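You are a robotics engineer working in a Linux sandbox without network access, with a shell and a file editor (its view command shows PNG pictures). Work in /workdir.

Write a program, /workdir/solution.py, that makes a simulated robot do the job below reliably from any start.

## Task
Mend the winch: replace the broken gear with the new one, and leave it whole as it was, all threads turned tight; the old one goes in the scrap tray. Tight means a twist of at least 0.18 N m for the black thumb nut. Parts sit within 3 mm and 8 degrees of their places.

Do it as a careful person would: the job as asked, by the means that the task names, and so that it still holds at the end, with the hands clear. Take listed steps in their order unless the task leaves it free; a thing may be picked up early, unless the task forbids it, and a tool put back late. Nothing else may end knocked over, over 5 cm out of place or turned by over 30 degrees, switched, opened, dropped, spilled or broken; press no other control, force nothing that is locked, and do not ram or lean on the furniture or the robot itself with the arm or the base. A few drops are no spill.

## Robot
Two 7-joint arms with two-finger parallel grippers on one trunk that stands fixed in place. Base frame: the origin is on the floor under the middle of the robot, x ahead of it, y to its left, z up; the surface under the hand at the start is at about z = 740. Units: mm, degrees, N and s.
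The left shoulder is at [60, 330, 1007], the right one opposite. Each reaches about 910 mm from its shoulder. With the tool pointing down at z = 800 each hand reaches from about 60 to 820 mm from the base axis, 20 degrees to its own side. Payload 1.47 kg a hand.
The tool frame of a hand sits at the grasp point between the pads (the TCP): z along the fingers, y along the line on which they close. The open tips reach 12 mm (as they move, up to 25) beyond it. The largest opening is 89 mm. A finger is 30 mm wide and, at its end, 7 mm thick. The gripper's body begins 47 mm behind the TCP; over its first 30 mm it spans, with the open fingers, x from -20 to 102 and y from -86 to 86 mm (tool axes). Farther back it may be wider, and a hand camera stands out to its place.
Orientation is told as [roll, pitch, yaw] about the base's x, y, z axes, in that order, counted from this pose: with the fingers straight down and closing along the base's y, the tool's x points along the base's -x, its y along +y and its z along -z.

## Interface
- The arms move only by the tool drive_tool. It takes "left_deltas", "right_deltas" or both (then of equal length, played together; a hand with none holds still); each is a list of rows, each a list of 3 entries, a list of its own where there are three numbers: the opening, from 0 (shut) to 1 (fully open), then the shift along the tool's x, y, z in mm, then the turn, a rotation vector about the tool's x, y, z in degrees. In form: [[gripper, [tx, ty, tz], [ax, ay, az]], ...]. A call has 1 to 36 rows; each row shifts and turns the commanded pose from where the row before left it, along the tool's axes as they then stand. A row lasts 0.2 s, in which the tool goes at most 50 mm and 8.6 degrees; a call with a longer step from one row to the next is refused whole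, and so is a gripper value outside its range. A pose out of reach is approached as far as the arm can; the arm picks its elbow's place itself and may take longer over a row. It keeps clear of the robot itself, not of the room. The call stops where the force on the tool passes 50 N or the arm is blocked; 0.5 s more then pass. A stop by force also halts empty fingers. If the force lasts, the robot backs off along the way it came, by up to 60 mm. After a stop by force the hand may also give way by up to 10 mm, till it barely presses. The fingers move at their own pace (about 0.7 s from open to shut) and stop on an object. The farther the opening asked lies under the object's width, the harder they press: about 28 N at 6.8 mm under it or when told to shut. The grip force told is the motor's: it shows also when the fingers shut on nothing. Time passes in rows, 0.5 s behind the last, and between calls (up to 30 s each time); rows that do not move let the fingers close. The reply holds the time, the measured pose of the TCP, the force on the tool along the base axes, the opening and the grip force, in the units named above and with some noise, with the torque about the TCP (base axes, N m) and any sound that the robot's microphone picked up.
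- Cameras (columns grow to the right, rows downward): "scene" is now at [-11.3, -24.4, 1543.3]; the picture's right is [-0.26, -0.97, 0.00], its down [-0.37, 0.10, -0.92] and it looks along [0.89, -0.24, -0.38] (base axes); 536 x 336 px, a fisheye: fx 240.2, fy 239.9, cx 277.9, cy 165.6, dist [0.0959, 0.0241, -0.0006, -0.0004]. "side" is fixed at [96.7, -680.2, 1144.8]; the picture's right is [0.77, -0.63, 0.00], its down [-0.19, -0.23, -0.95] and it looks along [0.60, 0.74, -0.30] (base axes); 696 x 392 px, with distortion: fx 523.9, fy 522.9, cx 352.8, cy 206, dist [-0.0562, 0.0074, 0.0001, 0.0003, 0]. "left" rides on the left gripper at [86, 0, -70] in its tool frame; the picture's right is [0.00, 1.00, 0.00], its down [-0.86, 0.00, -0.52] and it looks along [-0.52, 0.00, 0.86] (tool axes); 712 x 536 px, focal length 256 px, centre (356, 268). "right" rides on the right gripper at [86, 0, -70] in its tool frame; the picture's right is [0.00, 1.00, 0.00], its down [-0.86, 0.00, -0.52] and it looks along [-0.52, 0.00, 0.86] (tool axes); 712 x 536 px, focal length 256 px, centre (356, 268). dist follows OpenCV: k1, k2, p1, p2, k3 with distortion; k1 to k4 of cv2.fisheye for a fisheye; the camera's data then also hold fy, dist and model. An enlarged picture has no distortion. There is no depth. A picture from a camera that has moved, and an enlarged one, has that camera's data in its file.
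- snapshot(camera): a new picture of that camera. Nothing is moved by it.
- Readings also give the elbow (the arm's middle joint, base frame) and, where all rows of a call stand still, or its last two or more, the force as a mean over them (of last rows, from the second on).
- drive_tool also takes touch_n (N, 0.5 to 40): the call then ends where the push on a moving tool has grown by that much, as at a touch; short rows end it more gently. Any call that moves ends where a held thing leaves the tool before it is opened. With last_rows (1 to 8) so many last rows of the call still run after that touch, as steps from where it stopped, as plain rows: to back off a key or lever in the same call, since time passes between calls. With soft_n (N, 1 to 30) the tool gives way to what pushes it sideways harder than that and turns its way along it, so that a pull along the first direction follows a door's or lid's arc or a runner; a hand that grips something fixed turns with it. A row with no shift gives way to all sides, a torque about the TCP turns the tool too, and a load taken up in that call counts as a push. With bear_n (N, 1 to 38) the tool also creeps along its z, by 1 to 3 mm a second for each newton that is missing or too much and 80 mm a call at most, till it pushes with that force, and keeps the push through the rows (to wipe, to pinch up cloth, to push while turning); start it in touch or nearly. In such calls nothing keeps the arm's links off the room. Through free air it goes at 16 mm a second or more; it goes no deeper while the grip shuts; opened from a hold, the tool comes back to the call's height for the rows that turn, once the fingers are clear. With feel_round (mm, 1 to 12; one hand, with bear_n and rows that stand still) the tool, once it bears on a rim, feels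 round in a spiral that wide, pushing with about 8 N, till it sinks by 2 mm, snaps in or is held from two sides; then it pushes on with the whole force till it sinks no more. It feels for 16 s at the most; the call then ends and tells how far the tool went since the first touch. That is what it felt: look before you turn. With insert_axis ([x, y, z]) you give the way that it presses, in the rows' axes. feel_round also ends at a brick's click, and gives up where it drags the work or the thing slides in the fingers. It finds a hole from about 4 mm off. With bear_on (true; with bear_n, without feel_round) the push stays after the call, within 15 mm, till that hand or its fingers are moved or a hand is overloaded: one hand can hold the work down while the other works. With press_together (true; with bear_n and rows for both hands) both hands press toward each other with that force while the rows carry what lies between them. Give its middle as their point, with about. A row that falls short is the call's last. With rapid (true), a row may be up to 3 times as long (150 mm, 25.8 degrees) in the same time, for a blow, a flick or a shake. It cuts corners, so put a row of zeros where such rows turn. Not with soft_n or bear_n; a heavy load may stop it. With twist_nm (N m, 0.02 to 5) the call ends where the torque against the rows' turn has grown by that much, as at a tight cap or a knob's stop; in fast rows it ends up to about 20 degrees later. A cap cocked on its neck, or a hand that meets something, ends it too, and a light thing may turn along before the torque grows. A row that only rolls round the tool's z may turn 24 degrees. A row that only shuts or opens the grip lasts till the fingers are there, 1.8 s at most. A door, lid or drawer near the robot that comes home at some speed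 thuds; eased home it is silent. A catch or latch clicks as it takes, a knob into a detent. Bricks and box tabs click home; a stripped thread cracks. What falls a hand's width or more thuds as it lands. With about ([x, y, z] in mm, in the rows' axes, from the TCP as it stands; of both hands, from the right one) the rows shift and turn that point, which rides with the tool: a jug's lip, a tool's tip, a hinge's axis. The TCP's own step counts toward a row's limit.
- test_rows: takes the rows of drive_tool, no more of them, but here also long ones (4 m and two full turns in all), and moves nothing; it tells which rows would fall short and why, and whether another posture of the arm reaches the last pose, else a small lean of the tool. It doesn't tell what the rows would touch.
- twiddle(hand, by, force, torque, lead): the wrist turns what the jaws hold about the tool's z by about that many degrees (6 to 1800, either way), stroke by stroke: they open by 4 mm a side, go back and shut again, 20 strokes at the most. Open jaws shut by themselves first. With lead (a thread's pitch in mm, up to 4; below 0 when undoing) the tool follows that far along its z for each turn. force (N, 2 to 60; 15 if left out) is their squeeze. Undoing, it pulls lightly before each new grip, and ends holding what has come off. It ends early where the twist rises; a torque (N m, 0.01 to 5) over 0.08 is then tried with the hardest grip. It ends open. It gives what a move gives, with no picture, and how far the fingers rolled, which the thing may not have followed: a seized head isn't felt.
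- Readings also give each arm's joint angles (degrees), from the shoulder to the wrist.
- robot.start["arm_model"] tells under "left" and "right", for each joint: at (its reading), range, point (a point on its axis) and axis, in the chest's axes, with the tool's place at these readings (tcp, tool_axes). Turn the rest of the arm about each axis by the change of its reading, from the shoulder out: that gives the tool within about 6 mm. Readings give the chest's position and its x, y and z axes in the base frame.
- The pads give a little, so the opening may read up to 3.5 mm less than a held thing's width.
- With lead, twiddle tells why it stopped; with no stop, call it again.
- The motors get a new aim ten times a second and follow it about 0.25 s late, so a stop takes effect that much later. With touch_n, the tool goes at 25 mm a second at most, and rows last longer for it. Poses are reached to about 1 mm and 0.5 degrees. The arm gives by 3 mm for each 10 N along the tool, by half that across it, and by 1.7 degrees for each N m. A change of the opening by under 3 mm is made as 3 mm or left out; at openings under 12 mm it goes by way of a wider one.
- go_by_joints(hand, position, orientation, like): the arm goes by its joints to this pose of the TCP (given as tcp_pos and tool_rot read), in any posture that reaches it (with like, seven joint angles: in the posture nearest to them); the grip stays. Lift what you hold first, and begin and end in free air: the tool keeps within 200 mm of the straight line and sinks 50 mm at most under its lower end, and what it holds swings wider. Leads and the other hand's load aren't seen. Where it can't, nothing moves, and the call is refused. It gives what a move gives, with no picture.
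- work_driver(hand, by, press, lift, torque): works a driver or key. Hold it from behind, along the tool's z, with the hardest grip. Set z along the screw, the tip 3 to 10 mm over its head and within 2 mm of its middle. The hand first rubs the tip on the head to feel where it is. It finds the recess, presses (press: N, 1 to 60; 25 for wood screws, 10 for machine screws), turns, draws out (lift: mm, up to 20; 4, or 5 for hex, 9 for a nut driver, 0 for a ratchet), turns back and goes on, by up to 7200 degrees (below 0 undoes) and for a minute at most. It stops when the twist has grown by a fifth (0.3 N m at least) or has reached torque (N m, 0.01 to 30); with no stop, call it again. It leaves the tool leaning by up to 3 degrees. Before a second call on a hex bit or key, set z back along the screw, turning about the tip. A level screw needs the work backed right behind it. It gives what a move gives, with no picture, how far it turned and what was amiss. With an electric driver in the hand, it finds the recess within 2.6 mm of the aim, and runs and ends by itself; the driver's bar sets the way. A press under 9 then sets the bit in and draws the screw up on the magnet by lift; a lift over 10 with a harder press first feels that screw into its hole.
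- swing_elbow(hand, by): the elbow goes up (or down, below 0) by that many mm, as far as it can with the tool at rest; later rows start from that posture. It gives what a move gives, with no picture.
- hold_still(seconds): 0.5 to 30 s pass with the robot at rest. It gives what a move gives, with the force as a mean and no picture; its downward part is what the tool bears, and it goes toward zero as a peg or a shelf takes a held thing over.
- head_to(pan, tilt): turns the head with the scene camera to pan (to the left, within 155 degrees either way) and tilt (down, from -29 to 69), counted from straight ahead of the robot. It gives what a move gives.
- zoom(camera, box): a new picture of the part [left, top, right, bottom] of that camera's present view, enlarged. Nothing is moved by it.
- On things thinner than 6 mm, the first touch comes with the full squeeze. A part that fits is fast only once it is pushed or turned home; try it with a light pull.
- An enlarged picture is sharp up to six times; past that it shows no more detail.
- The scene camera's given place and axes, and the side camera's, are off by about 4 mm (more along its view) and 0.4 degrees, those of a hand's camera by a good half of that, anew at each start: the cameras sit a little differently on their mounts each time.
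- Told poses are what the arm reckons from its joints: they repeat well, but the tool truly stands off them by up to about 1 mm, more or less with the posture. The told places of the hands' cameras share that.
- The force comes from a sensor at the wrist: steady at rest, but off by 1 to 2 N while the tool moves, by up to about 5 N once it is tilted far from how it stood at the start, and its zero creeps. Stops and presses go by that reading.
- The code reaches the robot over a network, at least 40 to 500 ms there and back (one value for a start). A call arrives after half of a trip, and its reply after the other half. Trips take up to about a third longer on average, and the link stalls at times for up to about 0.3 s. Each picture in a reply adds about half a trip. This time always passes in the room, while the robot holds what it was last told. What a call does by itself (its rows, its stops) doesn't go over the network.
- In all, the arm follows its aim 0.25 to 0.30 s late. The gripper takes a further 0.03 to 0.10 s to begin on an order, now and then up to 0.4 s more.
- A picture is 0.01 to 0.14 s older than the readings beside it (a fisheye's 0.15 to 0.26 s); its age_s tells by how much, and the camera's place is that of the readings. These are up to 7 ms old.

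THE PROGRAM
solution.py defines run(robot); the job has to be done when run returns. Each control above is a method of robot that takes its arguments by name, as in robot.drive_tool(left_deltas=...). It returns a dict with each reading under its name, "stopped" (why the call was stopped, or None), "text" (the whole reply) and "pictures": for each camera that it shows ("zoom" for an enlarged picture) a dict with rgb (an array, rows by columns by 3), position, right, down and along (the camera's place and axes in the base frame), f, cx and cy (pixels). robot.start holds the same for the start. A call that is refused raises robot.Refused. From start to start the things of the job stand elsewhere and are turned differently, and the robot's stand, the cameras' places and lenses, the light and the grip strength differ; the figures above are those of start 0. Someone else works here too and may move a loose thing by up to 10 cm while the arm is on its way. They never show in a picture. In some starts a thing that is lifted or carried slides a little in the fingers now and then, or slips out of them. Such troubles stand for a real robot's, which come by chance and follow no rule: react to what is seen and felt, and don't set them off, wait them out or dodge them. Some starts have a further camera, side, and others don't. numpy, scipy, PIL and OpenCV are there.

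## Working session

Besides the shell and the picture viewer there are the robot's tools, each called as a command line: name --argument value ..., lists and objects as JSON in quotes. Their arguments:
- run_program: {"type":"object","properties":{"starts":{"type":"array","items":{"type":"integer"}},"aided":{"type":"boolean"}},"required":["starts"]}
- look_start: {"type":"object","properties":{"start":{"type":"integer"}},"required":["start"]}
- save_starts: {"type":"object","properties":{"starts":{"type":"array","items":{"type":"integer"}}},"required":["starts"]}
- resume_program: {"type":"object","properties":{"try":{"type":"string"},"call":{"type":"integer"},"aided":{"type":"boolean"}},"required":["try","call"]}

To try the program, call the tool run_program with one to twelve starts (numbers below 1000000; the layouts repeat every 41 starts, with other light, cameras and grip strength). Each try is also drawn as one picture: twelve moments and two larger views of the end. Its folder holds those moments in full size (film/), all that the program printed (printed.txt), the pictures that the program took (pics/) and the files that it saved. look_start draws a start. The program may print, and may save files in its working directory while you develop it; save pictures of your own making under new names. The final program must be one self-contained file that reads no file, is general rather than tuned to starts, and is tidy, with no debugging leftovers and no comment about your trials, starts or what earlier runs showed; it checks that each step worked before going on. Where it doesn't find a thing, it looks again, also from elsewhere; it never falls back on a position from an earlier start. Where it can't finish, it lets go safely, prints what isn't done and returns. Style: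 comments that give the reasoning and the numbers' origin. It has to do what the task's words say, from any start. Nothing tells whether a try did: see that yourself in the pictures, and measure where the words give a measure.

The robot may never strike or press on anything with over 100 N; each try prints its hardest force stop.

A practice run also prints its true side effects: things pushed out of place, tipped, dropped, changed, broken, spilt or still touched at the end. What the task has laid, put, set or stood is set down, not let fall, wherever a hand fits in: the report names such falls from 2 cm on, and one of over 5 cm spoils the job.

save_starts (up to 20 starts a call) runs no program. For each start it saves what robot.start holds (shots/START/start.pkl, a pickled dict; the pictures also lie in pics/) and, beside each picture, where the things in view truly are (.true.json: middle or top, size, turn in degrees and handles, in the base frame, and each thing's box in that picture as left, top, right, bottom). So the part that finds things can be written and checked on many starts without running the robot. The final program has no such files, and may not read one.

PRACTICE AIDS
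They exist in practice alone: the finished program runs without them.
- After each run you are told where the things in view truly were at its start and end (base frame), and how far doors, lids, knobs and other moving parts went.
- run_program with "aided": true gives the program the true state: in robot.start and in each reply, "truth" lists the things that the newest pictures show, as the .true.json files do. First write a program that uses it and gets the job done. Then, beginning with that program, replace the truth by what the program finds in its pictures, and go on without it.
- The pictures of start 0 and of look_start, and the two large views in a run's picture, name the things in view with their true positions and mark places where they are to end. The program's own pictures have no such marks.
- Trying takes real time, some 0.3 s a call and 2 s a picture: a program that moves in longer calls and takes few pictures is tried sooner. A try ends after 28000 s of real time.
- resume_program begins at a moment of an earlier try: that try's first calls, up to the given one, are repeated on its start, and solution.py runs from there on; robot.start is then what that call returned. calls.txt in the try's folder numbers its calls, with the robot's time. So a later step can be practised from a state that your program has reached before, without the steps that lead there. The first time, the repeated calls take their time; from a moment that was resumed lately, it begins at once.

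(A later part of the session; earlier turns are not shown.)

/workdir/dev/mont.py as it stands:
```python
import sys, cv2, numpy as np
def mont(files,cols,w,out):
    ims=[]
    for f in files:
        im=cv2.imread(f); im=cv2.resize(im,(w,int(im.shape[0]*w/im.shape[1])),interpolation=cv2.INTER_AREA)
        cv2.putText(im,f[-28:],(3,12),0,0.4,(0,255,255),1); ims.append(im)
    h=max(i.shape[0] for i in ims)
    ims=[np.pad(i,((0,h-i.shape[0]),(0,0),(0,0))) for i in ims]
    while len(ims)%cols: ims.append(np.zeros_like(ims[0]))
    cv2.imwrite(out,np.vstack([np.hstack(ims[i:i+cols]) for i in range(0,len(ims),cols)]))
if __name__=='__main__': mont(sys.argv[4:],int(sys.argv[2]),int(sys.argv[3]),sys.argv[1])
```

run_program --starts '[0,1,2,9,13,26]' --aided true

```text
start 0: the program ran to its end; ended at 383 s after 229 calls; force stops 0; side effects: none; picture: runs/007_start0/film.png
truly, at the start (base frame, mm): motor pinion middle [646.0, 41.0, 784.0], turned -90.0 degrees; winch drum middle [646.0, -55.0, 784.0], turned -90.0 degrees; new gear middle [663.0, 308.0, 751.0], turned 4.0 degrees; red bridge plate middle [646.0, -13.0, 799.0], turned -90.0 degrees; black thumb nut middle [646.0, 0.0, 808.0], turned -90.0 degrees; broken gear middle [648.0, 0.0, 784.0], turned -90.0 degrees; scrap top [626.0, -290.0, 744.0], turned -90.0 degrees; scrap tray middle [626.0, -290.0, 755.0], turned -90.0 degrees
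truly, at the end (base frame, mm): motor pinion middle [646.0, 41.0, 784.0], turned -91.0 degrees; winch drum middle [646.0, -55.0, 784.0], turned -90.0 degrees; new gear middle [646.0, 0.0, 784.0], turned 1.0 degrees; red bridge plate middle [646.0, -13.0, 799.0], turned -90.0 degrees; black thumb nut middle [646.0, 0.0, 808.0], turned 111.0 degrees; broken gear middle [628.0, -292.0, 755.0], turned -123.0 degrees; scrap top [626.0, -290.0, 744.0], turned -90.0 degrees; winch leaflet middle [857.0, -125.0, 873.0], turned -99.0 degrees; scrap tray middle [626.0, -290.0, 755.0], turned -90.0 degrees; green plug middle [438.0, -681.0, 746.0], turned 90.0 degrees
0 q7 -160.8 
l do8 316.6 [645.6, -0.5, 839.6] [0.0, -0.1, -9.7]  F [-0.4, -2.5, 0.3] T [-0.02, 0.01, -0.01] w 25.5 27.7 q7 -161.0 
l do9 321.7 [645.8, -0.5, 839.6] [0.1, -0.2, -9.7]  F [-0.4, -2.0, 0.3] T [-0.23, 0.08, -0.03] w 24.0 28.6 q7 -160.8 
l do10 326.9 [645.9, -0.4, 838.6] [0.1, -0.1, -9.7]  F [-0.2, -2.4, 0.1] T [-0.06, 0.02, -0.03] w 25.5 28.7 q7 -161.1 
l do11 332.1 [645.7, -0.6, 838.8] [0.0, 0.0, -9.5]  F [-1.1, -2.1, 0.1] T [-0.2, 0.0, -0.04] w 25.5 28.0 q7 -161.0 
l do12 338.1 [645.9, -0.6, 838.3] [0.0, -0.1, -9.3]  F [-0.6, -2.6, 0.0] T [0.0, -0.02, -0.03] w 24.0 27.9 q7 -161.3 
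l do13 343.2 [645.7, -0.9, 838.5] [0.0, -0.2, -9.7]  F [-0.3, -2.3, 0.0] T [-0.01, 0.0, -0.02] w 25.5 28.1 q7 -161.2 
l do14 348.4 [645.5, -0.5, 837.8] [0.0, -0.1, -9.5]  F [-0.6, -2.6, 0.4] T [0.07, 0.02, 0.02] w 25.5 28.2 q7 -160.7 
l do15 354.2 [645.9, -0.8, 837.7] [0.0, -0.2, -9.8]  F [0.0, -2.4, -0.1] T [-0.02, -0.01, 0.02] w 24.0 27.9 q7 -161.3 
l do16 359.3 [645.5, -0.8, 837.1] [0.0, -0.1, -9.6]  F [-0.8, -2.2, 0.2] T [-0.01, -0.06, -0.03] w 25.5 27.7 q7 -161.4 
l do17 364.7 [645.7, -0.8, 837.0] [0.0, -0.2, -9.6]  F [-0.3, -2.4, 0.0] T [0.01, 0.02, 0.0] w 25.5 27.7 q7 -161.5 
l do18 369.8 [645.6, -0.8, 837.1] [0.0, -0.2, -9.7]  F [-0.4, -3.2, 0.1] T [0.03, -0.03, 0.02] w 24.0 28.2 q7 -160.8 
l do19 374.1 [645.4, 0.6, 836.8] [0.3, -0.4, 100.0]  F [-3.1, 2.0, 1.6] T [0.01, -0.11, -0.09] w 24.0 27.7 q7 -59.1 ['stopped in row 2 (left hand): the torque grew by the amount asked; the']
l tight 375.4 [645.4, 0.4, 836.8] [0.1, -0.5, 97.7]  F [0.7, 1.9, 0.1] T [0.06, -0.1, 0.21] w 24.0 27.8 q7 -61.1 
l tight 376.6 [645.5, 0.3, 836.8] [0.1, -0.5, 94.3]  F [2.2, 1.7, 0.5] T [0.09, 0.01, 0.3] w 24.4 28.1 q7 -64.2 
l tight 377.9 [645.6, 0.3, 836.8] [0.2, -0.4, 91.5]  F [0.0, 3.0, 0.1] T [-0.02, -0.22, 0.3] w 24.4 27.9 q7 -66.8 
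l tight 379.2 [645.6, 0.2, 836.8] [0.2, -0.6, 88.8]  F [-1.3, 3.4, 1.6] T [0.05, -0.04, 0.3] w 24.4 27.6 q7 -69.1 
l tight 380.5 [645.7, 0.2, 836.8] [0.3, -0.4, 85.7]  F [2.2, 0.3, 0.4] T [0.11, 0.13, 0.32] w 24.4 28.0 q7 -72.2 
l grip 381.5 [645.5, -0.0, 836.8] [0.3, -0.4, 85.1]  F [0.0, 0.3, 0.2] T [-0.05, -0.01, -0.01] w 39.6 0.2 q7 -72.7 
l move 382.7 [644.8, 0.6, 916.8] [0.2, -0.4, 85.1] [-0.6  0.   0. ] F [-0.2, 0.6, 0.6] T [-0.09, -0.02, 0.0] w 39.6 0.1 q7 -71.4 
   SEE [('new gear', [646.0, 0.0, 784.0], 1.0, 0), ('red bridge plate', [646.0, -13.0, 799.0], -90.0, 0), ('black thumb nut', [646.0, 0.0, 808.0], 111.0, 0)] tcp [644.8, 0.6, 916.8]

start 1: the program ran to its end; ended at 239 s after 147 calls; force stops 0; side effects: none; picture: runs/007_start1/film.png
truly, at the start (base frame, mm): motor pinion middle [596.0, 41.0, 784.0], turned -90.0 degrees; winch drum middle [596.0, -55.0, 784.0], turned -90.0 degrees; new gear middle [689.0, 180.0, 751.0], turned -29.0 degrees; red bridge plate middle [596.0, -13.0, 799.0], turned -90.0 degrees; black thumb nut middle [596.0, 0.0, 808.0], turned -90.0 degrees; broken gear middle [598.0, 0.0, 784.0], turned -90.0 degrees; scrap top [576.0, -290.0, 744.0], turned -90.0 degrees; scrap tray middle [576.0, -290.0, 755.0], turned -90.0 degrees
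truly, at the end (base frame, mm): motor pinion middle [596.0, 41.0, 784.0], turned -90.0 degrees; winch drum middle [596.0, -55.0, 784.0], turned -90.0 degrees; new gear middle [597.0, 0.0, 810.0], turned -23.0 degrees; red bridge plate middle [443.0, 1.0, 743.0], turned -91.0 degrees; black thumb nut middle [334.0, 3.0, 746.0], turned -90.0 degrees; broken gear middle [579.0, -291.0, 755.0], turned -117.0 degrees; scrap top [576.0, -290.0, 744.0], turned -90.0 degrees; scrap tray middle [576.0, -290.0, 755.0], turned -90.0 degrees; green plug middle [388.0, -681.0, 746.0], turned 90.0 degrees; winch leaflet middle [880.0, -100.0, 873.0], turned -82.0 degrees
[-0.1, 0.2, 0.3] T [-0.03, 0.0, 0.02] w 19.7 27.9 q7 -154.3 
l insert 216.3 [595.9, 0.0, 833.4] [-0.1, 0.0, 3.4] [-0.1  0.  27.7] F [-0.1, 0.3, 0.3] T [-0.03, 0.01, 0.02] w 19.7 28.2 q7 -154.3 ['stopped in row 4 (left hand): the force on the tool changed by as much']
l twist 217.2 [595.9, 0.0, 833.4] [-0.1, 0.0, 6.6] [-0.   0.  -0.5] F [-0.1, 0.2, 0.2] T [-0.02, -0.02, 0.02] w 19.7 27.5 q7 -151.3 
l insert 218.4 [595.9, -0.1, 833.4] [-0.1, 0.0, 6.6] [-0.1 -0.1 27.7] F [0.0, 0.3, 0.2] T [-0.03, 0.0, 0.02] w 19.7 27.9 q7 -151.2 ['stopped in row 3 (left hand): the force on the tool changed by as much']
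l twist 219.3 [595.9, -0.1, 833.4] [-0.2, 0.1, 9.4] [-0.   0.  -0.5] F [-0.2, 0.3, 0.2] T [-0.05, -0.02, 0.02] w 19.7 27.5 q7 -148.6 
l insert 220.6 [595.9, -0.1, 833.4] [-0.1, 0.0, 9.3] [-0.1 -0.1 27.7] F [0.1, 0.2, 0.3] T [-0.03, 0.02, 0.02] w 19.7 28.1 q7 -148.6 ['stopped in row 3 (left hand): the force on the tool changed by as much']
l twist 221.4 [595.9, -0.1, 833.4] [-0.2, 0.1, 12.6] [-0.   0.  -0.5] F [-0.2, 0.2, 0.2] T [-0.03, -0.03, 0.02] w 19.7 28.3 q7 -145.6 
l insert 222.7 [595.8, -0.1, 833.4] [-0.2, 0.1, 12.5] [-0.2 -0.1 27.7] F [-0.2, 0.4, 0.4] T [-0.05, -0.04, 0.02] w 19.7 27.9 q7 -145.6 ['stopped in row 3 (left hand): the force on the tool changed by as much']
l grip 223.7 [595.9, -0.2, 833.3] [-0.2, 0.1, 12.5]  F [-0.1, 0.3, 0.0] T [-0.05, -0.04, 0.02] w 31.6 0.1 q7 -145.6 
l move 226.8 [595.9, 0.3, 892.8] [-0.2, 0.1, 12.5] [ 0.1  0.4 -0.6] F [-0.2, 0.2, 0.0] T [-0.03, -0.03, 0.02] w 31.6 0.1 q7 -144.1 
   SEE [('motor pinion', [596.0, 41.0, 784.0], -90.0, 0), ('winch drum', [596.0, -55.0, 784.0], -90.0, 0), ('new gear', [597.0, 0.0, 810.0], -23.0, 0)] tcp [595.9, 0.3, 892.8]
l move 230.2 [444.7, 1.6, 865.6] [0.0, -0.3, 89.9] [-0.3  0.6 -0.3] F [-0.1, 0.3, 0.3] T [-0.05, -0.01, 0.01] w 49.6 0.0 q7 -59.4 
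   SEE [('red bridge plate', [445.0, 1.0, 743.0], -90.0, 0)] tcp [444.7, 1.6, 865.6]
l move 235.4 [445.0, 1.7, 765.6] [0.0, -0.3, 89.8] [ 0.   0.7 -0.3] F [-0.3, 0.3, 0.3] T [-0.04, -0.05, 0.02] w 49.6 0.2 q7 -66.7 
l grip 236.7 [445.2, 1.7, 765.8] [-0.1, -0.3, 89.9]  F [-0.2, 0.1, 0.4] T [-0.03, -0.04, 0.02] w 28.1 27.7 q7 -66.7 
l move 238.1 [445.2, 1.6, 787.7] [-0.1, -0.3, 89.8] [  0.2   0.6 -58.2] F [-0.2, 0.3, 0.1] T [-0.04, -0.04, 0.02] w 0.0 22.9 q7 -64.9 ['stopped in row 2 (left hand): the held thing left the tool; the comman']
ABORT stopped in row 2 (left hand): the held thing left the tool; the commanded pose is now the measured one

start 2: the program ran to its end; ended at 208 s after 133 calls; force stops 0; side effects: none; picture: runs/007_start2/film.png
truly, at the start (base frame, mm): motor pinion middle [596.0, 140.0, 784.0], turned -90.0 degrees; winch drum middle [596.0, 45.0, 784.0], turned -90.0 degrees; new gear middle [482.0, 117.0, 751.0], turned -44.0 degrees; red bridge plate middle [596.0, 87.0, 799.0], turned -90.0 degrees; black thumb nut middle [596.0, 100.0, 808.0], turned -90.0 degrees; broken gear middle [598.0, 100.0, 784.0], turned -90.0 degrees; scrap top [576.0, -190.0, 744.0], turned -90.0 degrees; scrap tray middle [576.0, -190.0, 755.0], turned -90.0 degrees
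truly, at the end (base frame, mm): motor pinion middle [596.0, 141.0, 784.0], turned -89.0 degrees; winch drum middle [596.0, 44.0, 784.0], turned -90.0 degrees; new gear middle [596.0, 100.0, 784.0], turned -19.0 degrees; red bridge plate middle [379.0, 99.0, 743.0], turned -89.0 degrees; black thumb nut middle [456.0, -22.0, 746.0], turned 132.0 degrees; broken gear middle [578.0, -192.0, 755.0], turned -116.0 degrees; scrap top [576.0, -190.0, 744.0], turned -90.0 degrees; green plug middle [387.0, -581.0, 746.0], turned 90.0 degrees; scrap tray middle [576.0, -190.0, 755.0], turned -90.0 degrees; winch leaflet middle [840.0, 153.0, 873.0], turned -105.0 degrees
rce on the tool changed by as much']
l twist 183.3 [596.2, 100.1, 833.4] [-0.1, 0.2, 14.7] [ 0.  -0.  -0.5] F [-0.1, -0.2, 0.5] T [0.03, 0.01, 0.0] w 19.5 27.5 q7 -107.5 
l insert 184.5 [596.2, 100.1, 833.4] [-0.1, 0.2, 14.7] [ 0.2  0.1 27.7] F [0.1, -0.2, 0.4] T [0.02, 0.01, 0.0] w 19.5 28.3 q7 -107.5 ['stopped in row 3 (left hand): the force on the tool changed by as much']
l twist 185.4 [596.2, 99.9, 833.4] [-0.1, 0.2, 17.6] [ 0.  -0.2 -0.5] F [0.0, -0.1, 0.3] T [0.01, 0.01, 0.01] w 19.5 27.8 q7 -104.6 
l insert 186.6 [596.2, 99.9, 833.4] [-0.1, 0.2, 17.6] [ 0.2 -0.1 27.7] F [0.2, -0.1, 0.2] T [0.01, 0.03, 0.0] w 19.5 27.6 q7 -104.6 ['stopped in row 4 (left hand): the force on the tool changed by as much']
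l twist 187.5 [596.1, 99.8, 833.4] [-0.1, 0.2, 20.6] [-0.1 -0.1 -0.5] F [0.0, -0.3, 0.3] T [0.04, 0.01, 0.0] w 19.5 27.3 q7 -101.8 
l insert 188.8 [596.2, 99.8, 833.4] [-0.1, 0.2, 20.6] [ 0.2 -0.2 27.7] F [-0.1, -0.2, 0.5] T [0.02, -0.02, 0.0] w 19.5 27.7 q7 -101.8 ['stopped in row 4 (left hand): the force on the tool changed by as much']
l grip 189.8 [596.2, 99.8, 833.4] [-0.1, 0.2, 21.1]  F [-0.2, -0.1, 0.3] T [0.02, -0.02, -0.01] w 31.6 0.1 q7 -101.3 
l move 192.8 [595.9, 100.1, 893.2] [-0.1, 0.2, 21.1] [-0.3  0.3 -0.2] F [0.0, -0.2, 0.2] T [0.03, 0.01, 0.0] w 31.6 0.0 q7 -103.1 
   SEE [('motor pinion', [596.0, 141.0, 784.0], -89.0, 0), ('winch drum', [596.0, 44.0, 784.0], -90.0, 0), ('new gear', [596.0, 100.0, 784.0], -19.0, 0)] tcp [595.9, 100.1, 893.2]
l move 195.8 [336.7, 98.9, 864.9] [-0.2, -0.5, 90.2] [-0.3 -1.1 -1. ] F [-0.1, -0.3, 0.3] T [0.05, -0.01, 0.0] w 49.5 0.0 q7 -14.5 
   SEE [('red bridge plate', [337.0, 100.0, 743.0], -90.0, 0)] tcp [336.7, 98.9, 864.9]
l move 201.0 [337.1, 99.3, 764.9] [-0.2, -0.4, 90.2] [ 0.1 -0.7 -1. ] F [-0.2, -0.1, 0.2] T [0.02, -0.03, -0.01] w 49.5 0.0 q7 -8.7 
l grip 202.2 [337.1, 99.3, 765.3] [-0.2, -0.4, 90.2]  F [-0.2, 0.2, 1.4] T [0.05, 0.02, -0.02] w 28.1 28.0 q7 -8.8 
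l move 206.0 [336.4, 98.7, 845.3] [-0.2, -0.4, 90.2] [-0.6 -1.3 -0.6] F [-0.2, -0.4, -0.1] T [0.05, -0.02, 0.0] w 28.1 27.9 q7 -14.7 
   SEE [('red bridge plate', [336.0, 100.0, 823.0], -90.0, 0)] tcp [336.4, 98.7, 845.3]
l move 207.5 [432.1, 94.8, 844.7] [-0.1, -0.5, 90.2] [-163.9    7.8   -1.2] F [0.2, -0.4, 0.4] T [0.06, 0.03, 0.01] w 0.0 22.0 q7 -23.8 ['stopped in row 4 (left hand): the held thing left the tool; the comman']
ABORT stopped in row 4 (left hand): the held thing left the tool; the commanded pose is now the measured one

start 9: the program ran to its end; ended at 3 s after 4 calls; force stops 0; side effects: none; picture: runs/007_start9/film.png
truly, at the start (base frame, mm): motor pinion middle [646.0, -59.0, 784.0], turned -90.0 degrees; winch drum middle [646.0, -155.0, 784.0], turned -90.0 degrees; new gear middle [487.0, 22.0, 751.0], turned 21.0 degrees; red bridge plate middle [646.0, -113.0, 799.0], turned -90.0 degrees; black thumb nut middle [646.0, -100.0, 808.0], turned -90.0 degrees; broken gear middle [648.0, -100.0, 784.0], turned -90.0 degrees; scrap top [626.0, -390.0, 744.0], turned -90.0 degrees
truly, at the end (base frame, mm): motor pinion middle [646.0, -59.0, 784.0], turned -90.0 degrees; winch drum middle [646.0, -155.0, 784.0], turned -90.0 degrees; new gear middle [487.0, 22.0, 751.0], turned 21.0 degrees; red bridge plate middle [646.0, -113.0, 799.0], turned -90.0 degrees; black thumb nut middle [646.0, -100.0, 808.0], turned -90.0 degrees; broken gear middle [648.0, -100.0, 784.0], turned -90.0 degrees; scrap top [626.0, -390.0, 744.0], turned -90.0 degrees
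l park 1.8 [378.1, 267.4, 1009.6] [0.2, 0.1, -0.1] [ -1.9 -92.6  29.6] F [0.0, -0.1, 0.1] T [0.02, 0.0, 0.0] w 88.9 0.2 q7 -155.2 ['the left forearm leant on something, up to 18 N', 'stopped in row 6 (left hand): the arm was blocked (forearm on somethin']
ABORT stopped in row 6 (left hand): the arm was blocked (forearm on something outside); the commanded pose is now the measured one

start 13: the program ran to its end; ended at 427 s after 227 calls; force stops 0; side effects: none; picture: runs/007_start13/film.png
truly, at the start (base frame, mm): motor pinion middle [696.0, 141.0, 784.0], turned -90.0 degrees; winch drum middle [696.0, 45.0, 784.0], turned -90.0 degrees; new gear middle [522.0, 200.0, 751.0], turned -59.0 degrees; red bridge plate middle [696.0, 87.0, 799.0], turned -90.0 degrees; black thumb nut middle [696.0, 100.0, 808.0], turned -90.0 degrees; broken gear middle [698.0, 100.0, 784.0], turned -90.0 degrees; scrap top [676.0, -190.0, 744.0], turned -90.0 degrees
truly, at the end (base frame, mm): motor pinion middle [696.0, 141.0, 784.0], turned -90.0 degrees; winch drum middle [696.0, 45.0, 784.0], turned -90.0 degrees; new gear middle [540.0, 251.0, 751.0], turned -50.0 degrees; red bridge plate middle [696.0, 87.0, 799.0], turned -90.0 degrees; black thumb nut middle [696.0, 100.0, 808.0], turned -113.0 degrees; broken gear middle [679.0, -192.0, 755.0], turned -112.0 degrees; scrap top [676.0, -190.0, 744.0], turned -90.0 degrees; winch leaflet middle [917.0, 90.0, 873.0], turned -88.0 degrees; scrap tray middle [676.0, -190.0, 755.0], turned -90.0 degrees; green plug middle [488.0, -581.0, 746.0], turned 90.0 degrees

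l do8 355.3 [696.0, 99.5, 830.5] [-0.1, -0.2, 0.0]  F [1.3, -2.9, 0.4] T [0.16, -0.11, 0.02] w 25.7 28.4 q7 -135.7 
l do9 361.4 [696.5, 99.7, 830.5] [-0.2, 0.0, -0.1]  F [2.6, -4.6, 0.0] T [0.14, -0.06, 0.03] w 24.5 27.9 q7 -135.9 
l do10 367.5 [696.4, 99.6, 830.5] [-0.2, 0.0, -0.1]  F [-0.4, -1.0, 0.5] T [-0.08, -0.11, -0.01] w 25.7 28.2 q7 -135.5 
l do11 374.1 [696.5, 99.5, 829.8] [0.0, -0.1, -0.1]  F [2.7, -3.6, 0.2] T [0.11, 0.0, 0.01] w 25.7 27.8 q7 -135.4 
l do12 380.6 [696.0, 99.6, 829.7] [-0.2, 0.2, -0.3]  F [-2.5, -2.6, 0.1] T [0.23, 0.09, 0.0] w 24.0 28.2 q7 -135.7 
l do13 386.3 [696.6, 99.5, 829.4] [-0.2, -0.1, -0.3]  F [1.4, -2.8, 0.4] T [0.02, -0.08, 0.01] w 25.7 27.9 q7 -135.3 
l do14 392.0 [696.7, 99.5, 828.7] [-0.2, 0.1, -0.1]  F [2.9, -3.9, 0.6] T [0.15, -0.03, 0.01] w 25.7 27.5 q7 -135.3 
l do15 398.4 [696.2, 99.7, 828.5] [0.0, 0.1, -0.3]  F [2.8, -3.3, 0.6] T [0.1, 0.0, 0.04] w 24.0 27.6 q7 -135.1 
l do16 404.5 [696.3, 99.4, 828.2] [-0.2, 0.0, -0.2]  F [2.1, -2.7, 0.3] T [0.07, 0.02, 0.01] w 25.7 27.3 q7 -134.7 
l do17 410.5 [696.8, 99.5, 828.2] [-0.2, 0.0, -0.1]  F [1.6, -3.1, 0.5] T [0.06, -0.05, 0.04] w 25.7 28.4 q7 -134.8 
l do18 415.4 [695.7, 100.3, 827.5] [0.2, 0.2, 107.2]  F [-2.2, 0.6, 1.3] T [0.19, -0.06, -0.12] w 24.0 27.8 q7 -28.5 ['stopped in row 2 (left hand): the torque grew by the amount asked; the']
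l tight 416.8 [695.8, 100.3, 827.5] [0.2, 0.1, 104.0]  F [-1.3, -0.3, 0.3] T [0.17, -0.23, -0.06] w 24.0 28.1 q7 -31.7 
l tight 418.2 [695.8, 100.3, 827.5] [0.1, 0.1, 101.4]  F [0.8, -1.0, 0.4] T [0.16, -0.02, 0.09] w 24.0 27.8 q7 -34.3 
l tight 419.7 [695.8, 100.3, 827.5] [0.1, 0.1, 98.4]  F [0.3, -1.3, 0.6] T [0.14, -0.19, -0.03] w 24.0 28.0 q7 -37.3 
l tight 421.1 [695.8, 100.3, 827.5] [0.0, 0.1, 95.4]  F [0.8, -1.3, 0.3] T [0.15, -0.08, 0.12] w 24.0 27.8 q7 -40.1 
l tight 422.6 [695.8, 100.3, 827.5] [-0.1, 0.0, 92.6]  F [-0.1, 0.9, 0.4] T [-0.07, 0.19, 0.23] w 24.0 28.1 q7 -42.8 
l tight 424.0 [695.9, 100.3, 827.4] [0.1, 0.2, 89.6]  F [-1.9, 0.9, 1.0] T [-0.09, -0.25, 0.07] w 24.0 27.6 q7 -45.9 
l grip 425.2 [696.0, 100.3, 827.5] [0.1, 0.2, 89.0]  F [0.0, -0.2, 0.3] T [0.04, -0.02, 0.0] w 40.1 0.1 q7 -46.4 
l move 426.5 [695.6, 99.4, 907.1] [0.1, 0.2, 89.0] [-0.1 -0.9 -0.4] F [0.2, 0.0, -0.6] T [-0.01, 0.01, -0.01] w 40.1 0.0 q7 -49.1 
   SEE [('new gear', [540.0, 251.0, 751.0], -50.0, 0), ('red bridge plate', [696.0, 87.0, 799.0], -90.0, 0), ('black thumb nut', [696.0, 100.0, 808.0], -113.0, 0)] tcp [695.6, 99.4, 907.1]

start 26: the program ran to its end; ended at 207 s after 109 calls; force stops 0; side effects: none; picture: runs/007_start26/film.png
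truly, at the start (base frame, mm): motor pinion middle [646.0, 41.0, 784.0], turned -90.0 degrees; winch drum middle [646.0, -55.0, 784.0], turned -90.0 degrees; new gear middle [783.0, 188.0, 751.0], turned 42.0 degrees; red bridge plate middle [646.0, -13.0, 799.0], turned -90.0 degrees; black thumb nut middle [646.0, 0.0, 808.0], turned -90.0 degrees; broken gear middle [648.0, 0.0, 784.0], turned -90.0 degrees; scrap top [626.0, -290.0, 744.0], turned -90.0 degrees; scrap tray middle [626.0, -290.0, 755.0], turned -90.0 degrees
truly, at the end (base frame, mm): motor pinion middle [646.0, 41.0, 784.0], turned -90.0 degrees; winch drum middle [646.0, -55.0, 784.0], turned -90.0 degrees; new gear middle [714.0, 103.0, 763.0], turned 15.0 degrees; red bridge plate middle [496.0, 0.0, 743.0], turned -90.0 degrees; black thumb nut middle [386.0, -1.0, 746.0], turned 14.0 degrees; broken gear middle [629.0, -291.0, 755.0], turned -115.0 degrees; scrap top [626.0, -290.0, 744.0], turned -90.0 degrees; winch leaflet middle [875.0, -138.0, 873.0], turned -89.0 degrees; scrap tray middle [626.0, -290.0, 755.0], turned -90.0 degrees; green plug middle [438.0, -681.0, 746.0], turned 90.0 degrees
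1, 0.1] T [-0.02, 0.02, 0.02] w 19.8 28.0 q7 -162.5 
r move 174.7 [646.3, 0.2, 823.2] [0.0, 0.0, 9.3] [0.3 0.2 1.5] F [0.1, 0.0, -0.2] T [0.01, 0.03, 0.01] w 19.8 28.1 q7 -162.4 
r move 176.7 [646.3, 0.6, 854.3] [0.0, 0.0, 9.3] [0.3 0.6 0.6] F [0.2, -0.1, 0.0] T [0.02, 0.04, 0.0] w 19.8 27.9 q7 -162.1 
   SEE [('broken gear', [648.0, 1.0, 829.0], -90.0, 0)] tcp [646.3, 0.6, 854.3]
r move 180.0 [625.7, -289.3, 854.4] [0.2, -0.2, -15.8] [-0.3  0.7  0.7] F [-0.2, 0.2, 0.3] T [-0.03, 0.0, -0.01] w 19.8 27.8 q7 -166.1 
   SEE [('broken gear', [628.0, -291.0, 829.0], -115.0, 0)] tcp [625.7, -289.3, 854.4]
r move 181.9 [625.8, -289.8, 787.0] [0.2, -0.2, -15.8] [-0.2  0.2  0.3] F [0.0, 0.0, 0.3] T [0.01, 0.01, 0.01] w 19.8 27.5 q7 -168.2 
r touch 184.2 [626.6, -290.4, 779.9] [0.1, -0.2, -15.8] [ 0.6 -0.4  7.2] F [0.0, 0.0, 0.7] T [0.0, 0.03, 0.02] w 19.8 27.8 q7 -168.3 ['stopped in row 8 (right hand): the force on the tool changed by as muc']
r grip 185.3 [626.6, -290.4, 779.9] [0.1, -0.2, -15.8]  F [0.0, -0.1, 0.5] T [0.0, 0.02, 0.02] w 33.4 0.1 q7 -168.4 
r move 186.4 [626.1, -290.2, 849.6] [0.1, -0.2, -15.8] [-0.5  0.2 -0.3] F [0.4, 0.0, 0.1] T [-0.01, 0.08, 0.0] w 33.4 0.1 q7 -166.2 
   SEE [('broken gear', [629.0, -291.0, 755.0], -115.0, 0)] tcp [626.1, -290.2, 849.6]
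r park 189.2 [379.9, -359.4, 980.1] [0.2, 0.1, -0.4] [-0.1  0.6  0.1] F [-0.2, 0.2, 0.4] T [-0.02, 0.0, 0.0] w 33.4 0.2 q7 -174.3 
lean 8
l move 193.0 [779.9, 186.7, 847.2] [-0.4, -7.8, 8.9] [ 0.4 -0.8  0.7] F [-0.2, 0.0, 0.1] T [0.0, -0.03, -0.01] w 40.3 0.2 q7 -166.2 
   SEE [('new gear', [783.0, 188.0, 751.0], 42.0, 0)] tcp [779.9, 186.7, 847.2]
   SEE [('new gear', [783.0, 188.0, 751.0], 42.0, 0)] tcp [779.9, 186.7, 847.2]
l move 198.7 [779.8, 187.2, 776.9] [-0.4, -7.9, 8.9] [ 0.3 -0.3  0.4] F [-0.4, 0.0, 0.2] T [-0.01, -0.04, 0.0] w 40.3 0.0 q7 -167.7 
l grip 200.0 [779.8, 187.2, 777.0] [-0.3, -7.9, 9.0]  F [-0.4, 0.0, 0.1] T [0.0, -0.06, 0.0] w 19.8 27.9 q7 -167.7 
l move 203.9 [780.0, 187.3, 857.3] [-0.3, -7.8, 9.0] [ 0.5 -0.2  0.8] F [-0.4, 0.2, -0.4] T [-0.04, -0.07, -0.02] w 19.8 27.9 q7 -166.4 
   SEE [('new gear', [783.0, 188.0, 831.0], 42.0, 0)] tcp [780.0, 187.3, 857.3]
l move 206.3 [698.2, 76.4, 858.4] [-0.2, -8.3, -1.8] [55.7 75.8  0.9] F [-0.2, 0.4, -0.2] T [-0.04, -0.03, 0.0] w 0.0 20.8 q7 -168.5 ['stopped in row 5 (left hand): the held thing left the tool; the comman']
ABORT stopped in row 5 (left hand): the held thing left the tool; the commanded pose is now the measured one
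```

```bash
cd /workdir; grep -a -A22 "^lean" runs/007_start13/printed.txt | tail -32| cut -c1-175 | head -16; echo; grep -a -A9 "^lean" runs/007_start1/printed.txt | tail -5| cut -c1-175; python3 dev/mont.py dev/m.png 2 712 shots/9/pics/000_scene.png runs/007_start9/pics/*side.png shots/13/pics/000_scene.png
```

```text
   SEE [('broken gear', [699.0, 99.0, 830.0], -91.0, 0)] tcp [686.6, 99.0, 857.0]
r move 193.1 [667.3, -188.9, 858.1] [-0.1, -18.1, -6.9] [-1.   0.1  1. ] F [0.3, -0.1, -0.5] T [0.0, 0.04, 0.01] w 19.2 27.5 q7 -165.9 
   SEE [('broken gear', [679.0, -192.0, 831.0], -112.0, 0)] tcp [667.3, -188.9, 858.1]
r move 195.2 [667.9, -187.8, 790.6] [0.0, -18.1, -6.9] [-0.4  1.2  0.5] F [0.0, 0.0, -0.5] T [0.0, -0.01, 0.0] w 19.2 27.8 q7 -161.1 
r touch 197.6 [668.1, -188.1, 782.7] [0.0, -18.1, -6.9] [-0.2  0.9  6.6] F [0.6, 0.2, 0.2] T [-0.03, 0.05, 0.0] w 19.2 27.7 q7 -161.1 ['stopped in row 8 (right hand): the forc
r grip 198.9 [668.1, -188.1, 782.6] [0.0, -18.1, -6.9]  F [0.5, 0.2, -0.4] T [-0.03, 0.06, 0.0] w 34.3 0.1 q7 -161.1 
r move 200.1 [667.5, -188.7, 851.8] [-0.1, -18.0, -6.9] [-0.6 -0.6 -0.9] F [-0.1, 0.1, -0.9] T [-0.02, -0.04, 0.0] w 34.3 0.0 q7 -159.5 
   SEE [('broken gear', [679.0, -192.0, 755.0], -112.0, 0)] tcp [667.5, -188.7, 851.8]
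r park 203.2 [379.7, -359.8, 979.7] [0.0, -0.3, -0.2] [-0.3  0.2 -0.3] F [0.0, 0.2, -0.2] T [-0.01, 0.0, 0.0] w 34.3 0.0 q7 -171.5 
lean 0
l move 205.9 [521.5, 200.2, 845.4] [-0.1, -0.1, 4.3] [-0.5  0.2  0.7] F [-0.7, 0.0, 0.2] T [-0.03, -0.12, 0.0] w 40.3 0.1 q7 -132.9 
   SEE [('new gear', [522.0, 200.0, 751.0], -59.0, 0)] tcp [521.5, 200.2, 845.4]
   SEE [('new gear', [522.0, 200.0, 751.0], -59.0, 0)] tcp [521.5, 200.2, 845.4]
l move 211.3 [521.9, 200.1, 775.5] [-0.1, -0.1, 4.2] [-0.1  0.1  0.8] F [-0.3, -0.2, 0.0] T [0.01, -0.06, 0.01] w 40.3 0.1 q7 -127.2 
l grip 212.8 [521.9, 200.2, 775.5] [-0.1, -0.1, 4.2]  F [-0.1, -0.3, 0.1] T [0.03, -0.02, 0.01] w 0.0 20.4 q7 -127.2 
l move 216.8 [520.9, 199.8, 854.9] [-0.1, -0.1, 4.2] [-1.1 -0.2  0.2] F [-0.6, 0.0, 0.2] T [-0.01, -0.11, 0.0] w 0.0 20.7 q7 -133.5 

l grip 195.1 [688.3, 180.5, 774.6] [0.1, 0.0, 6.8]  F [-0.2, 0.1, 0.3] T [-0.02, -0.02, 0.01] w 19.7 27.4 q7 -172.4 
l move 199.0 [688.0, 180.3, 854.2] [0.1, 0.0, 6.8] [-1.   0.3 -0.5] F [0.1, 0.1, -0.2] T [-0.02, 0.01, 0.01] w 19.7 27.8 q7 -170.2 
   SEE [('new gear', [689.0, 181.0, 831.0], -29.0, 0)] tcp [688.0, 180.3, 854.2]
l move 201.8 [595.9, 0.2, 854.7] [-0.1, -0.1, -11.4] [-0.1  0.2 -1. ] F [-0.4, -0.1, -0.5] T [0.01, -0.05, 0.02] w 19.7 28.0 q7 -168.3 
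   SEE [('new gear', [597.0, 0.0, 831.0], -47.0, 0)] tcp [595.9, 0.2, 854.7]
```

View /workdir/dev/m.png

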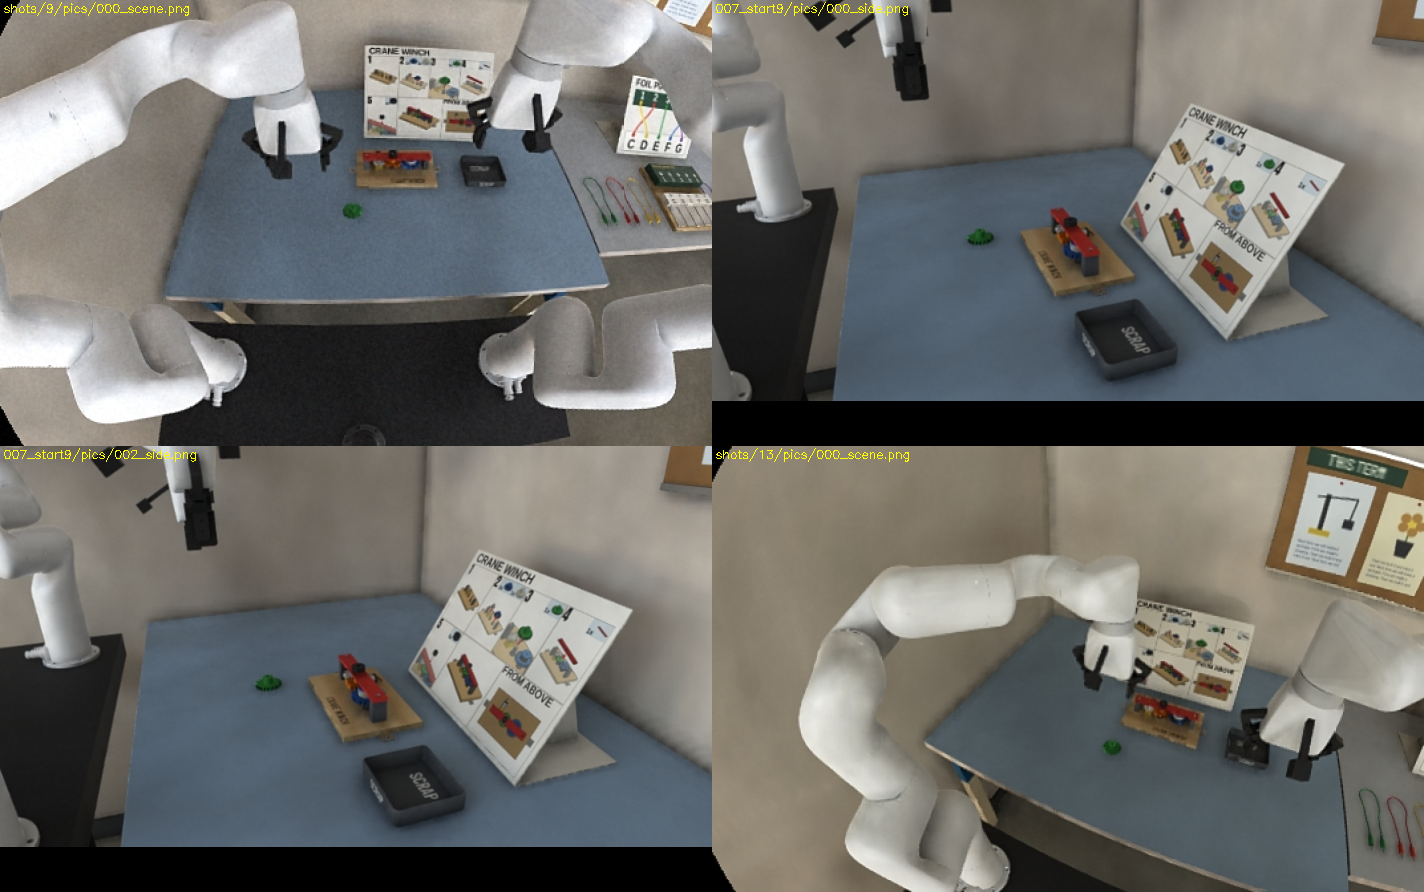

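```bash
cd /workdir; cat > dev/el.py <<'E'
import pickle, json, glob, os, sys, numpy as np, cv2
sys.path.insert(0,'dev')
from lib import *
for s in range(30):
    d=pickle.load(open(f'shots/{s}/start.pkl','rb'))
    th={}
    for f in glob.glob(f'shots/{s}/pics/*.true.json'):
        for t in json.load(open(f))['things']: th[t['name']]=t
    n=th['black thumb nut']['centre']
    if n[1]<0 or s<3: print(s,n[:2],'gear',th['new gear']['centre'][:2],'Ltcp',d['left_tcp_pos'],'el',d['left_elbow'],d['left_joint angles'],'Rel',d['right_elbow'])
def back(p,u,v,z):
    r=p['along']+p['right']*(u-p['cx'])/p['f']+p['down']*(v-p['cy'])/p['f']
    return p['position']+r*(z-p['position'][2])/r[2]
d=pickle.load(open('shots/0/start.pkl','rb')); p=d['pictures']['left']
print(back(p,711,76,740),back(p,535,388,740),back(p,400,417,740))
p=d['pictures']['right']; print(back(p,22,98,740),back(p,180,380,740))
E
python3 dev/el.py
```

```text
0 [646.0, 0.0] gear [663.0, 308.0] Ltcp [426.0, 179.7, 1080.1] el [40.9, 362.0, 1302.0] [38.9, -16.6, -14.0, 114.8, -4.0, 81.3, -154.0] Rel [89.9, -427.9, 1286.0]
1 [596.0, 0.0] gear [689.0, 180.0] Ltcp [435.9, 157.2, 1063.6] el [54.9, 351.2, 1304.1] [40.0, -13.2, -13.5, 114.6, -3.1, 78.2, -152.4] Rel [89.0, -435.0, 1283.9]
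2 [596.0, 100.0] gear [482.0, 117.0] Ltcp [415.4, 204.7, 1091.5] el [88.9, 469.1, 1268.8] [85.8, -34.4, -47.9, 114.8, -24.9, 89.8, -136.5] Rel [51.0, -345.1, 1304.1]
3 [596.0, -50.0] gear [448.0, -25.0] Ltcp [380.8, 90.1, 1106.1] el [43.1, 345.0, 1304.2] [38.2, -14.5, -1.2, 109.3, -0.3, 85.3, -142.9] Rel [65.0, -479.1, 1265.1]
7 [646.0, -50.0] gear [494.0, 227.0] Ltcp [451.8, 98.5, 1034.0] el [84.0, 314.2, 1303.0] [27.6, -4.6, 2.8, 111.0, 0.2, 73.6, -149.6] Rel [46.9, -502.0, 1248.7]
9 [646.0, -100.0] gear [487.0, 22.0] Ltcp [375.6, 109.7, 1065.0] el [41.2, 375.0, 1301.0] [51.9, -19.0, -14.3, 119.4, -4.7, 79.1, -140.8] Rel [48.1, -499.1, 1250.8]
12 [646.0, -50.0] gear [602.0, 259.0] Ltcp [442.3, 135.1, 1064.3] el [74.1, 352.0, 1304.0] [57.1, -11.1, -27.1, 111.4, -5.1, 78.5, -148.6] Rel [114.0, -464.0, 1267.1]
14 [646.0, -50.0] gear [453.0, 22.0] Ltcp [366.7, 136.2, 1086.7] el [40.0, 408.1, 1293.9] [61.3, -24.5, -22.7, 118.9, -9.2, 84.0, -138.7] Rel [72.9, -467.9, 1270.0]
16 [646.0, -50.0] gear [681.0, 202.0] Ltcp [360.6, 151.1, 1095.9] el [33.8, 420.1, 1289.0] [61.4, -27.4, -23.0, 119.4, -10.4, 86.1, -138.8] Rel [23.0, -449.0, 1276.9]
17 [596.0, -50.0] gear [400.0, 54.0] Ltcp [499.7, 92.5, 1050.7] el [126.1, 300.0, 1295.9] [13.3, 4.0, 15.8, 98.6, -1.2, 77.4, -150.6] Rel [90.0, -522.9, 1231.9]
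18 [696.0, -50.0] gear [565.0, 262.0] Ltcp [380.4, 93.2, 1060.0] el [37.9, 349.0, 1303.1] [38.3, -15.7, -1.6, 117.8, -0.5, 77.9, -143.1] Rel [88.0, -440.0, 1282.0]
20 [596.0, -50.0] gear [616.0, 182.0] Ltcp [435.1, 157.5, 1051.8] el [54.1, 351.1, 1303.9] [40.1, -13.3, -13.7, 116.6, -3.2, 76.3, -152.5] Rel [54.1, -491.9, 1257.0]
21 [596.0, -50.0] gear [434.0, -13.0] Ltcp [368.6, 131.5, 1105.8] el [43.0, 401.0, 1296.1] [60.8, -23.1, -21.8, 115.0, -8.4, 86.6, -139.0] Rel [37.1, -479.0, 1264.1]
22 [696.0, -50.0] gear [566.0, 85.0] Ltcp [381.0, 92.0, 1077.6] el [48.0, 360.0, 1303.2] [49.9, -15.7, -11.3, 114.7, -3.1, 80.7, -140.5] Rel [92.9, -515.1, 1238.0]
23 [696.0, -50.0] gear [661.0, 192.0] Ltcp [374.1, 117.0, 1085.7] el [47.9, 389.9, 1298.0] [60.6, -20.8, -21.5, 116.6, -7.5, 82.9, -138.6] Rel [21.9, -474.1, 1265.1]
28 [596.0, -50.0] gear [464.0, -8.0] Ltcp [371.2, 123.6, 1094.3] el [46.1, 395.0, 1297.0] [60.8, -21.8, -21.7, 115.9, -7.9, 84.8, -138.8] Rel [44.1, -518.0, 1237.8]
[298.9404991  635.89249639 740.        ] [952.27234917 644.87854322 740.        ] [1088.66187216  305.62044632  740.        ]
[ 327.83458035 -607.49160642  740.        ] [ 912.75747021 -609.28596901  740.        ]
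```

```bash
cd /workdir; grep -a "pull\|undo1[6-9]\|undo2" runs/007_start0/printed.txt | cut -c1-150 | tail -9; grep -a -A200 "^lean" runs/007_start0/printed.txt | grep -a -A45 -m1 "^l insert" | cut -c1-150 | grep -av "twist"| head -34; grep -n "20[01]\.\|21[0-2]\." runs/007_start1/calls.txt
```

```text
l pull 93.9 [645.1, 0.5, 834.6] [0.1, 0.0, 110.6] [-0.9  0.5 -4.8] F [-4.4, 1.7, 1.8] T [0.04, 0.07, 0.01] w 25.5 27.8 q7 -48.9 ['stopped in row 5 (le
l undo17 99.8 [645.2, 1.1, 834.3] [0.1, -0.3, 110.6]  F [-7.4, 5.6, 2.8] T [0.05, 0.15, -0.02] w 24.4 27.7 q7 -48.6 
l pull 101.6 [645.2, 1.1, 834.3] [-0.1, -0.2, 110.6] [-0.8  1.1 -5.4] F [-5.5, 4.1, 3.4] T [0.07, 0.15, -0.02] w 24.4 27.4 q7 -48.6 ['stopped in row 5
l undo18 107.6 [645.9, -0.5, 835.3] [0.2, 0.1, 110.2]  F [-7.0, 5.7, 2.9] T [0.06, 0.14, 0.0] w 24.4 27.9 q7 -49.0 
l pull 109.3 [645.9, -0.5, 835.3] [0.3, -0.1, 110.3] [-0.1 -0.5 -4.7] F [-2.2, 2.5, 1.1] T [-0.01, 0.09, -0.01] w 24.4 27.5 q7 -48.9 ['stopped in row 
l undo19 115.2 [644.9, 2.1, 834.8] [0.2, -0.3, 110.8]  F [-11.0, 8.0, 4.7] T [0.2, 0.28, -0.02] w 25.5 28.1 q7 -47.8 
l pull 116.7 [644.8, 2.0, 834.9] [0.3, -0.3, 110.9] [-1.2  2.  -5.5] F [-0.6, 0.8, 0.2] T [-0.02, 0.0, 0.0] w 25.5 28.3 q7 -47.6 ['stopped in row 4 (l
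l undo20 122.7 [645.6, -0.1, 835.9] [0.1, 0.1, 110.5]  F [-0.8, 0.3, 0.5] T [-0.05, -0.01, -0.01] w 25.5 28.2 q7 -47.2 
l pull 124.3 [646.4, 0.3, 841.0] [0.1, 0.2, 110.5] [0.4 0.3 0.3] F [0.4, 0.3, 0.0] T [-0.04, 0.06, -0.01] w 25.5 28.1 q7 -47.2 
l insert 202.5 [648.6, -0.1, 847.3] [0.2, 0.3, -9.0] [ 2.6 -0.1 41.6] F [-0.3, 0.2, 0.6] T [-0.02, 0.01, -0.01] w 19.1 27.7 q7 -163.3 ['stopped in row
   SEE [('new gear', [648.0, 1.0, 823.0], -26.0, 0)] tcp [648.6, -0.1, 847.3]
l insert 205.2 [648.3, 0.0, 847.4] [0.2, 0.2, -6.3] [ 2.3  0.  41.7] F [0.0, 0.3, 0.5] T [-0.04, 0.02, 0.01] w 19.1 27.8 q7 -160.7 ['stopped in row 4 
l insert 207.4 [647.9, 0.3, 847.3] [0.1, 0.0, -3.1] [ 1.9  0.3 41.6] F [0.0, 0.1, 0.6] T [-0.02, 0.01, -0.01] w 18.7 27.8 q7 -157.8 ['stopped in row 3
l insert 209.7 [647.9, 0.2, 847.3] [0.1, 0.0, -0.3] [ 1.9  0.2 41.6] F [-0.2, 0.0, 0.8] T [0.0, 0.0, 0.0] w 18.7 28.0 q7 -155.0 ['stopped in row 4 (le
l insert 211.9 [648.2, 0.4, 847.5] [0.1, 0.1, 2.7] [ 2.2  0.4 41.8] F [-0.3, 0.0, 0.5] T [0.0, -0.03, 0.0] w 18.7 27.2 q7 -152.2 ['stopped in row 4 (l
l insert 214.2 [647.6, 0.7, 847.4] [-0.1, -0.1, 5.8] [ 1.6  0.7 41.7] F [-0.5, 0.4, 1.1] T [-0.07, -0.03, 0.0] w 18.7 27.7 q7 -149.3 ['stopped in row 
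l insert 216.5 [647.4, 0.4, 847.0] [-0.1, 0.0, 8.6] [ 1.4  0.4 41.3] F [-0.5, 0.1, 0.0] T [-0.09, 0.01, 0.0] w 18.7 28.4 q7 -146.5 ['stopped in row 4 
l insert 219.9 [647.0, 0.5, 834.3] [-0.2, 0.0, 11.8] [ 1.   0.5 28.6] F [-0.1, -1.2, 0.7] T [-0.06, 0.0, 0.01] w 18.7 27.7 q7 -143.5 ['stopped in row 
l insert 222.1 [647.0, 0.4, 834.3] [0.1, -0.1, 14.8] [ 1.   0.4 28.6] F [-0.3, -1.1, 0.7] T [-0.06, 0.03, 0.01] w 18.7 27.7 q7 -140.5 ['stopped in row
l grip 223.4 [647.2, 1.5, 834.6] [0.1, -0.1, 14.8]  F [0.1, 0.0, 0.1] T [0.0, 0.02, 0.01] w 31.9 0.1 q7 -140.6 
l move 226.4 [647.0, 1.5, 894.6] [0.1, -0.2, 14.8] [0.  1.1 0.3] F [0.0, 0.1, 0.1] T [-0.02, 0.0, 0.0] w 31.9 0.1 q7 -139.8 
   SEE [('motor pinion', [646.0, 41.0, 784.0], -91.0, 0), ('winch drum', [646.0, -55.0, 784.0], -90.0, 0), ('new gear', [646.0, 0.0, 784.0], 1.0, 0)] 
l move 229.9 [496.4, 1.6, 866.3] [0.3, 0.3, 90.0] [-0.6  1.6  0.4] F [0.2, 0.1, 0.2] T [-0.01, 0.03, -0.01] w 49.9 0.0 q7 -61.3 
   SEE [('red bridge plate', [497.0, 0.0, 743.0], -90.0, 0)] tcp [496.4, 1.6, 866.3]
l move 235.2 [496.3, 1.0, 766.4] [0.3, 0.3, 90.0] [-0.7  1.   0.5] F [-0.2, 0.1, 0.1] T [-0.01, -0.02, 0.0] w 49.9 0.1 q7 -65.5 
l grip 236.4 [496.3, 1.0, 766.4] [0.3, 0.3, 90.0]  F [-0.1, 0.3, 0.2] T [-0.08, -0.03, 0.01] w 27.9 27.5 q7 -65.5 
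l move 240.2 [496.4, 0.7, 846.7] [0.2, 0.3, 89.9] [-0.6  0.7  0.8] F [-0.2, 0.2, -0.4] T [-0.03, -0.03, 0.0] w 27.9 27.6 q7 -61.8 
   SEE [('red bridge plate', [497.0, 0.0, 823.0], -90.0, 0)] tcp [496.4, 0.7, 846.7]
l move 242.5 [645.5, -12.0, 845.6] [0.2, 0.3, 90.0] [-0.5  1.  -0.3] F [-0.1, 0.3, -0.3] T [-0.06, -0.01, 0.0] w 27.9 27.8 q7 -68.1 
   SEE [('red bridge plate', [646.0, -13.0, 822.0], -90.0, 0)] tcp [645.5, -12.0, 845.6]
l insert 246.2 [645.3, -12.2, 822.5] [0.3, 0.3, 90.0] [-0.7  0.8  3.6] F [0.1, 0.4, 0.5] T [-0.16, -0.03, 0.02] w 27.9 28.0 q7 -68.2 ['stopped in row 
l grip 247.3 [645.3, -12.2, 822.4] [0.3, 0.3, 90.0]  F [-0.2, 0.1, 0.3] T [-0.02, -0.04, 0.0] w 44.4 0.1 q7 -68.2 
l move 248.3 [645.6, -12.1, 872.0] [0.3, 0.3, 90.0] [ 0.3  0.1 -0.5] F [0.2, 0.2, -0.2] T [-0.02, 0.03, 0.0] w 44.4 0.1 q7 -67.3 
   SEE [('red bridge plate', [646.0, -13.0, 799.0], -90.0, 0)] tcp [645.6, -12.1, 872.0]
l move 252.6 [386.3, 0.0, 856.4] [0.1, -0.1, -25.5] [ 0.3  0.  -0.3] F [0.2, 0.0, 0.1] T [-0.01, 0.02, 0.01] w 44.4 0.2 q7 -160.0 
   SEE [('black thumb nut', [386.0, 0.0, 746.0], 145.0, 0)] tcp [386.3, 0.0, 856.4]
l move 257.5 [386.3, 0.9, 766.7] [0.1, -0.1, -25.4] [0.3 0.9 0. ] F [0.3, 0.5, 0.6] T [-0.08, 0.05, 0.01] w 44.4 0.0 q7 -161.0 
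l grip 258.5 [386.3, 0.9, 766.8] [0.1, -0.1, -25.4]  F [0.5, 0.3, 0.4] T [-0.05, 0.08, 0.01] w 25.5 28.4 q7 -161.0 
l move 262.3 [386.1, 0.6, 846.3] [0.1, -0.1, -25.4] [ 0.1  0.6 -0.4] F [0.2, 0.3, 0.0] T [-0.06, 0.03, 0.0] w 24.0 28.0 q7 -160.2 
   SEE [('black thumb nut', [386.0, 1.0, 822.0], 132.0, 0)] tcp [386.1, 0.6, 846.3]
l move 267.2 [645.7, 0.2, 846.8] [-0.4, -0.1, 110.4] [-0.3  0.2  0.1] F [-0.2, 0.1, 0.2] T [-0.01, -0.02, 0.0] w 24.0 28.3 q7 -49.6 
   SEE [('black thumb nut', [647.0, 0.0, 822.0], -92.0, 0)] tcp [645.7, 0.2, 846.8]
l insert 269.3 [646.3, -0.2, 843.2] [-0.4, -0.2, 110.3] [ 0.3 -0.2 11.5] F [-0.1, 0.3, 0.7] T [-0.04, 0.05, 0.0] w 24.0 28.0 q7 -49.6 ['stopped in row
114:114 201.8 s drive_tool
115:115 201.9 s snapshot
124:124 210.7 s drive_tool
125:125 212.0 s drive_tool
126:126 212.8 s drive_tool
```

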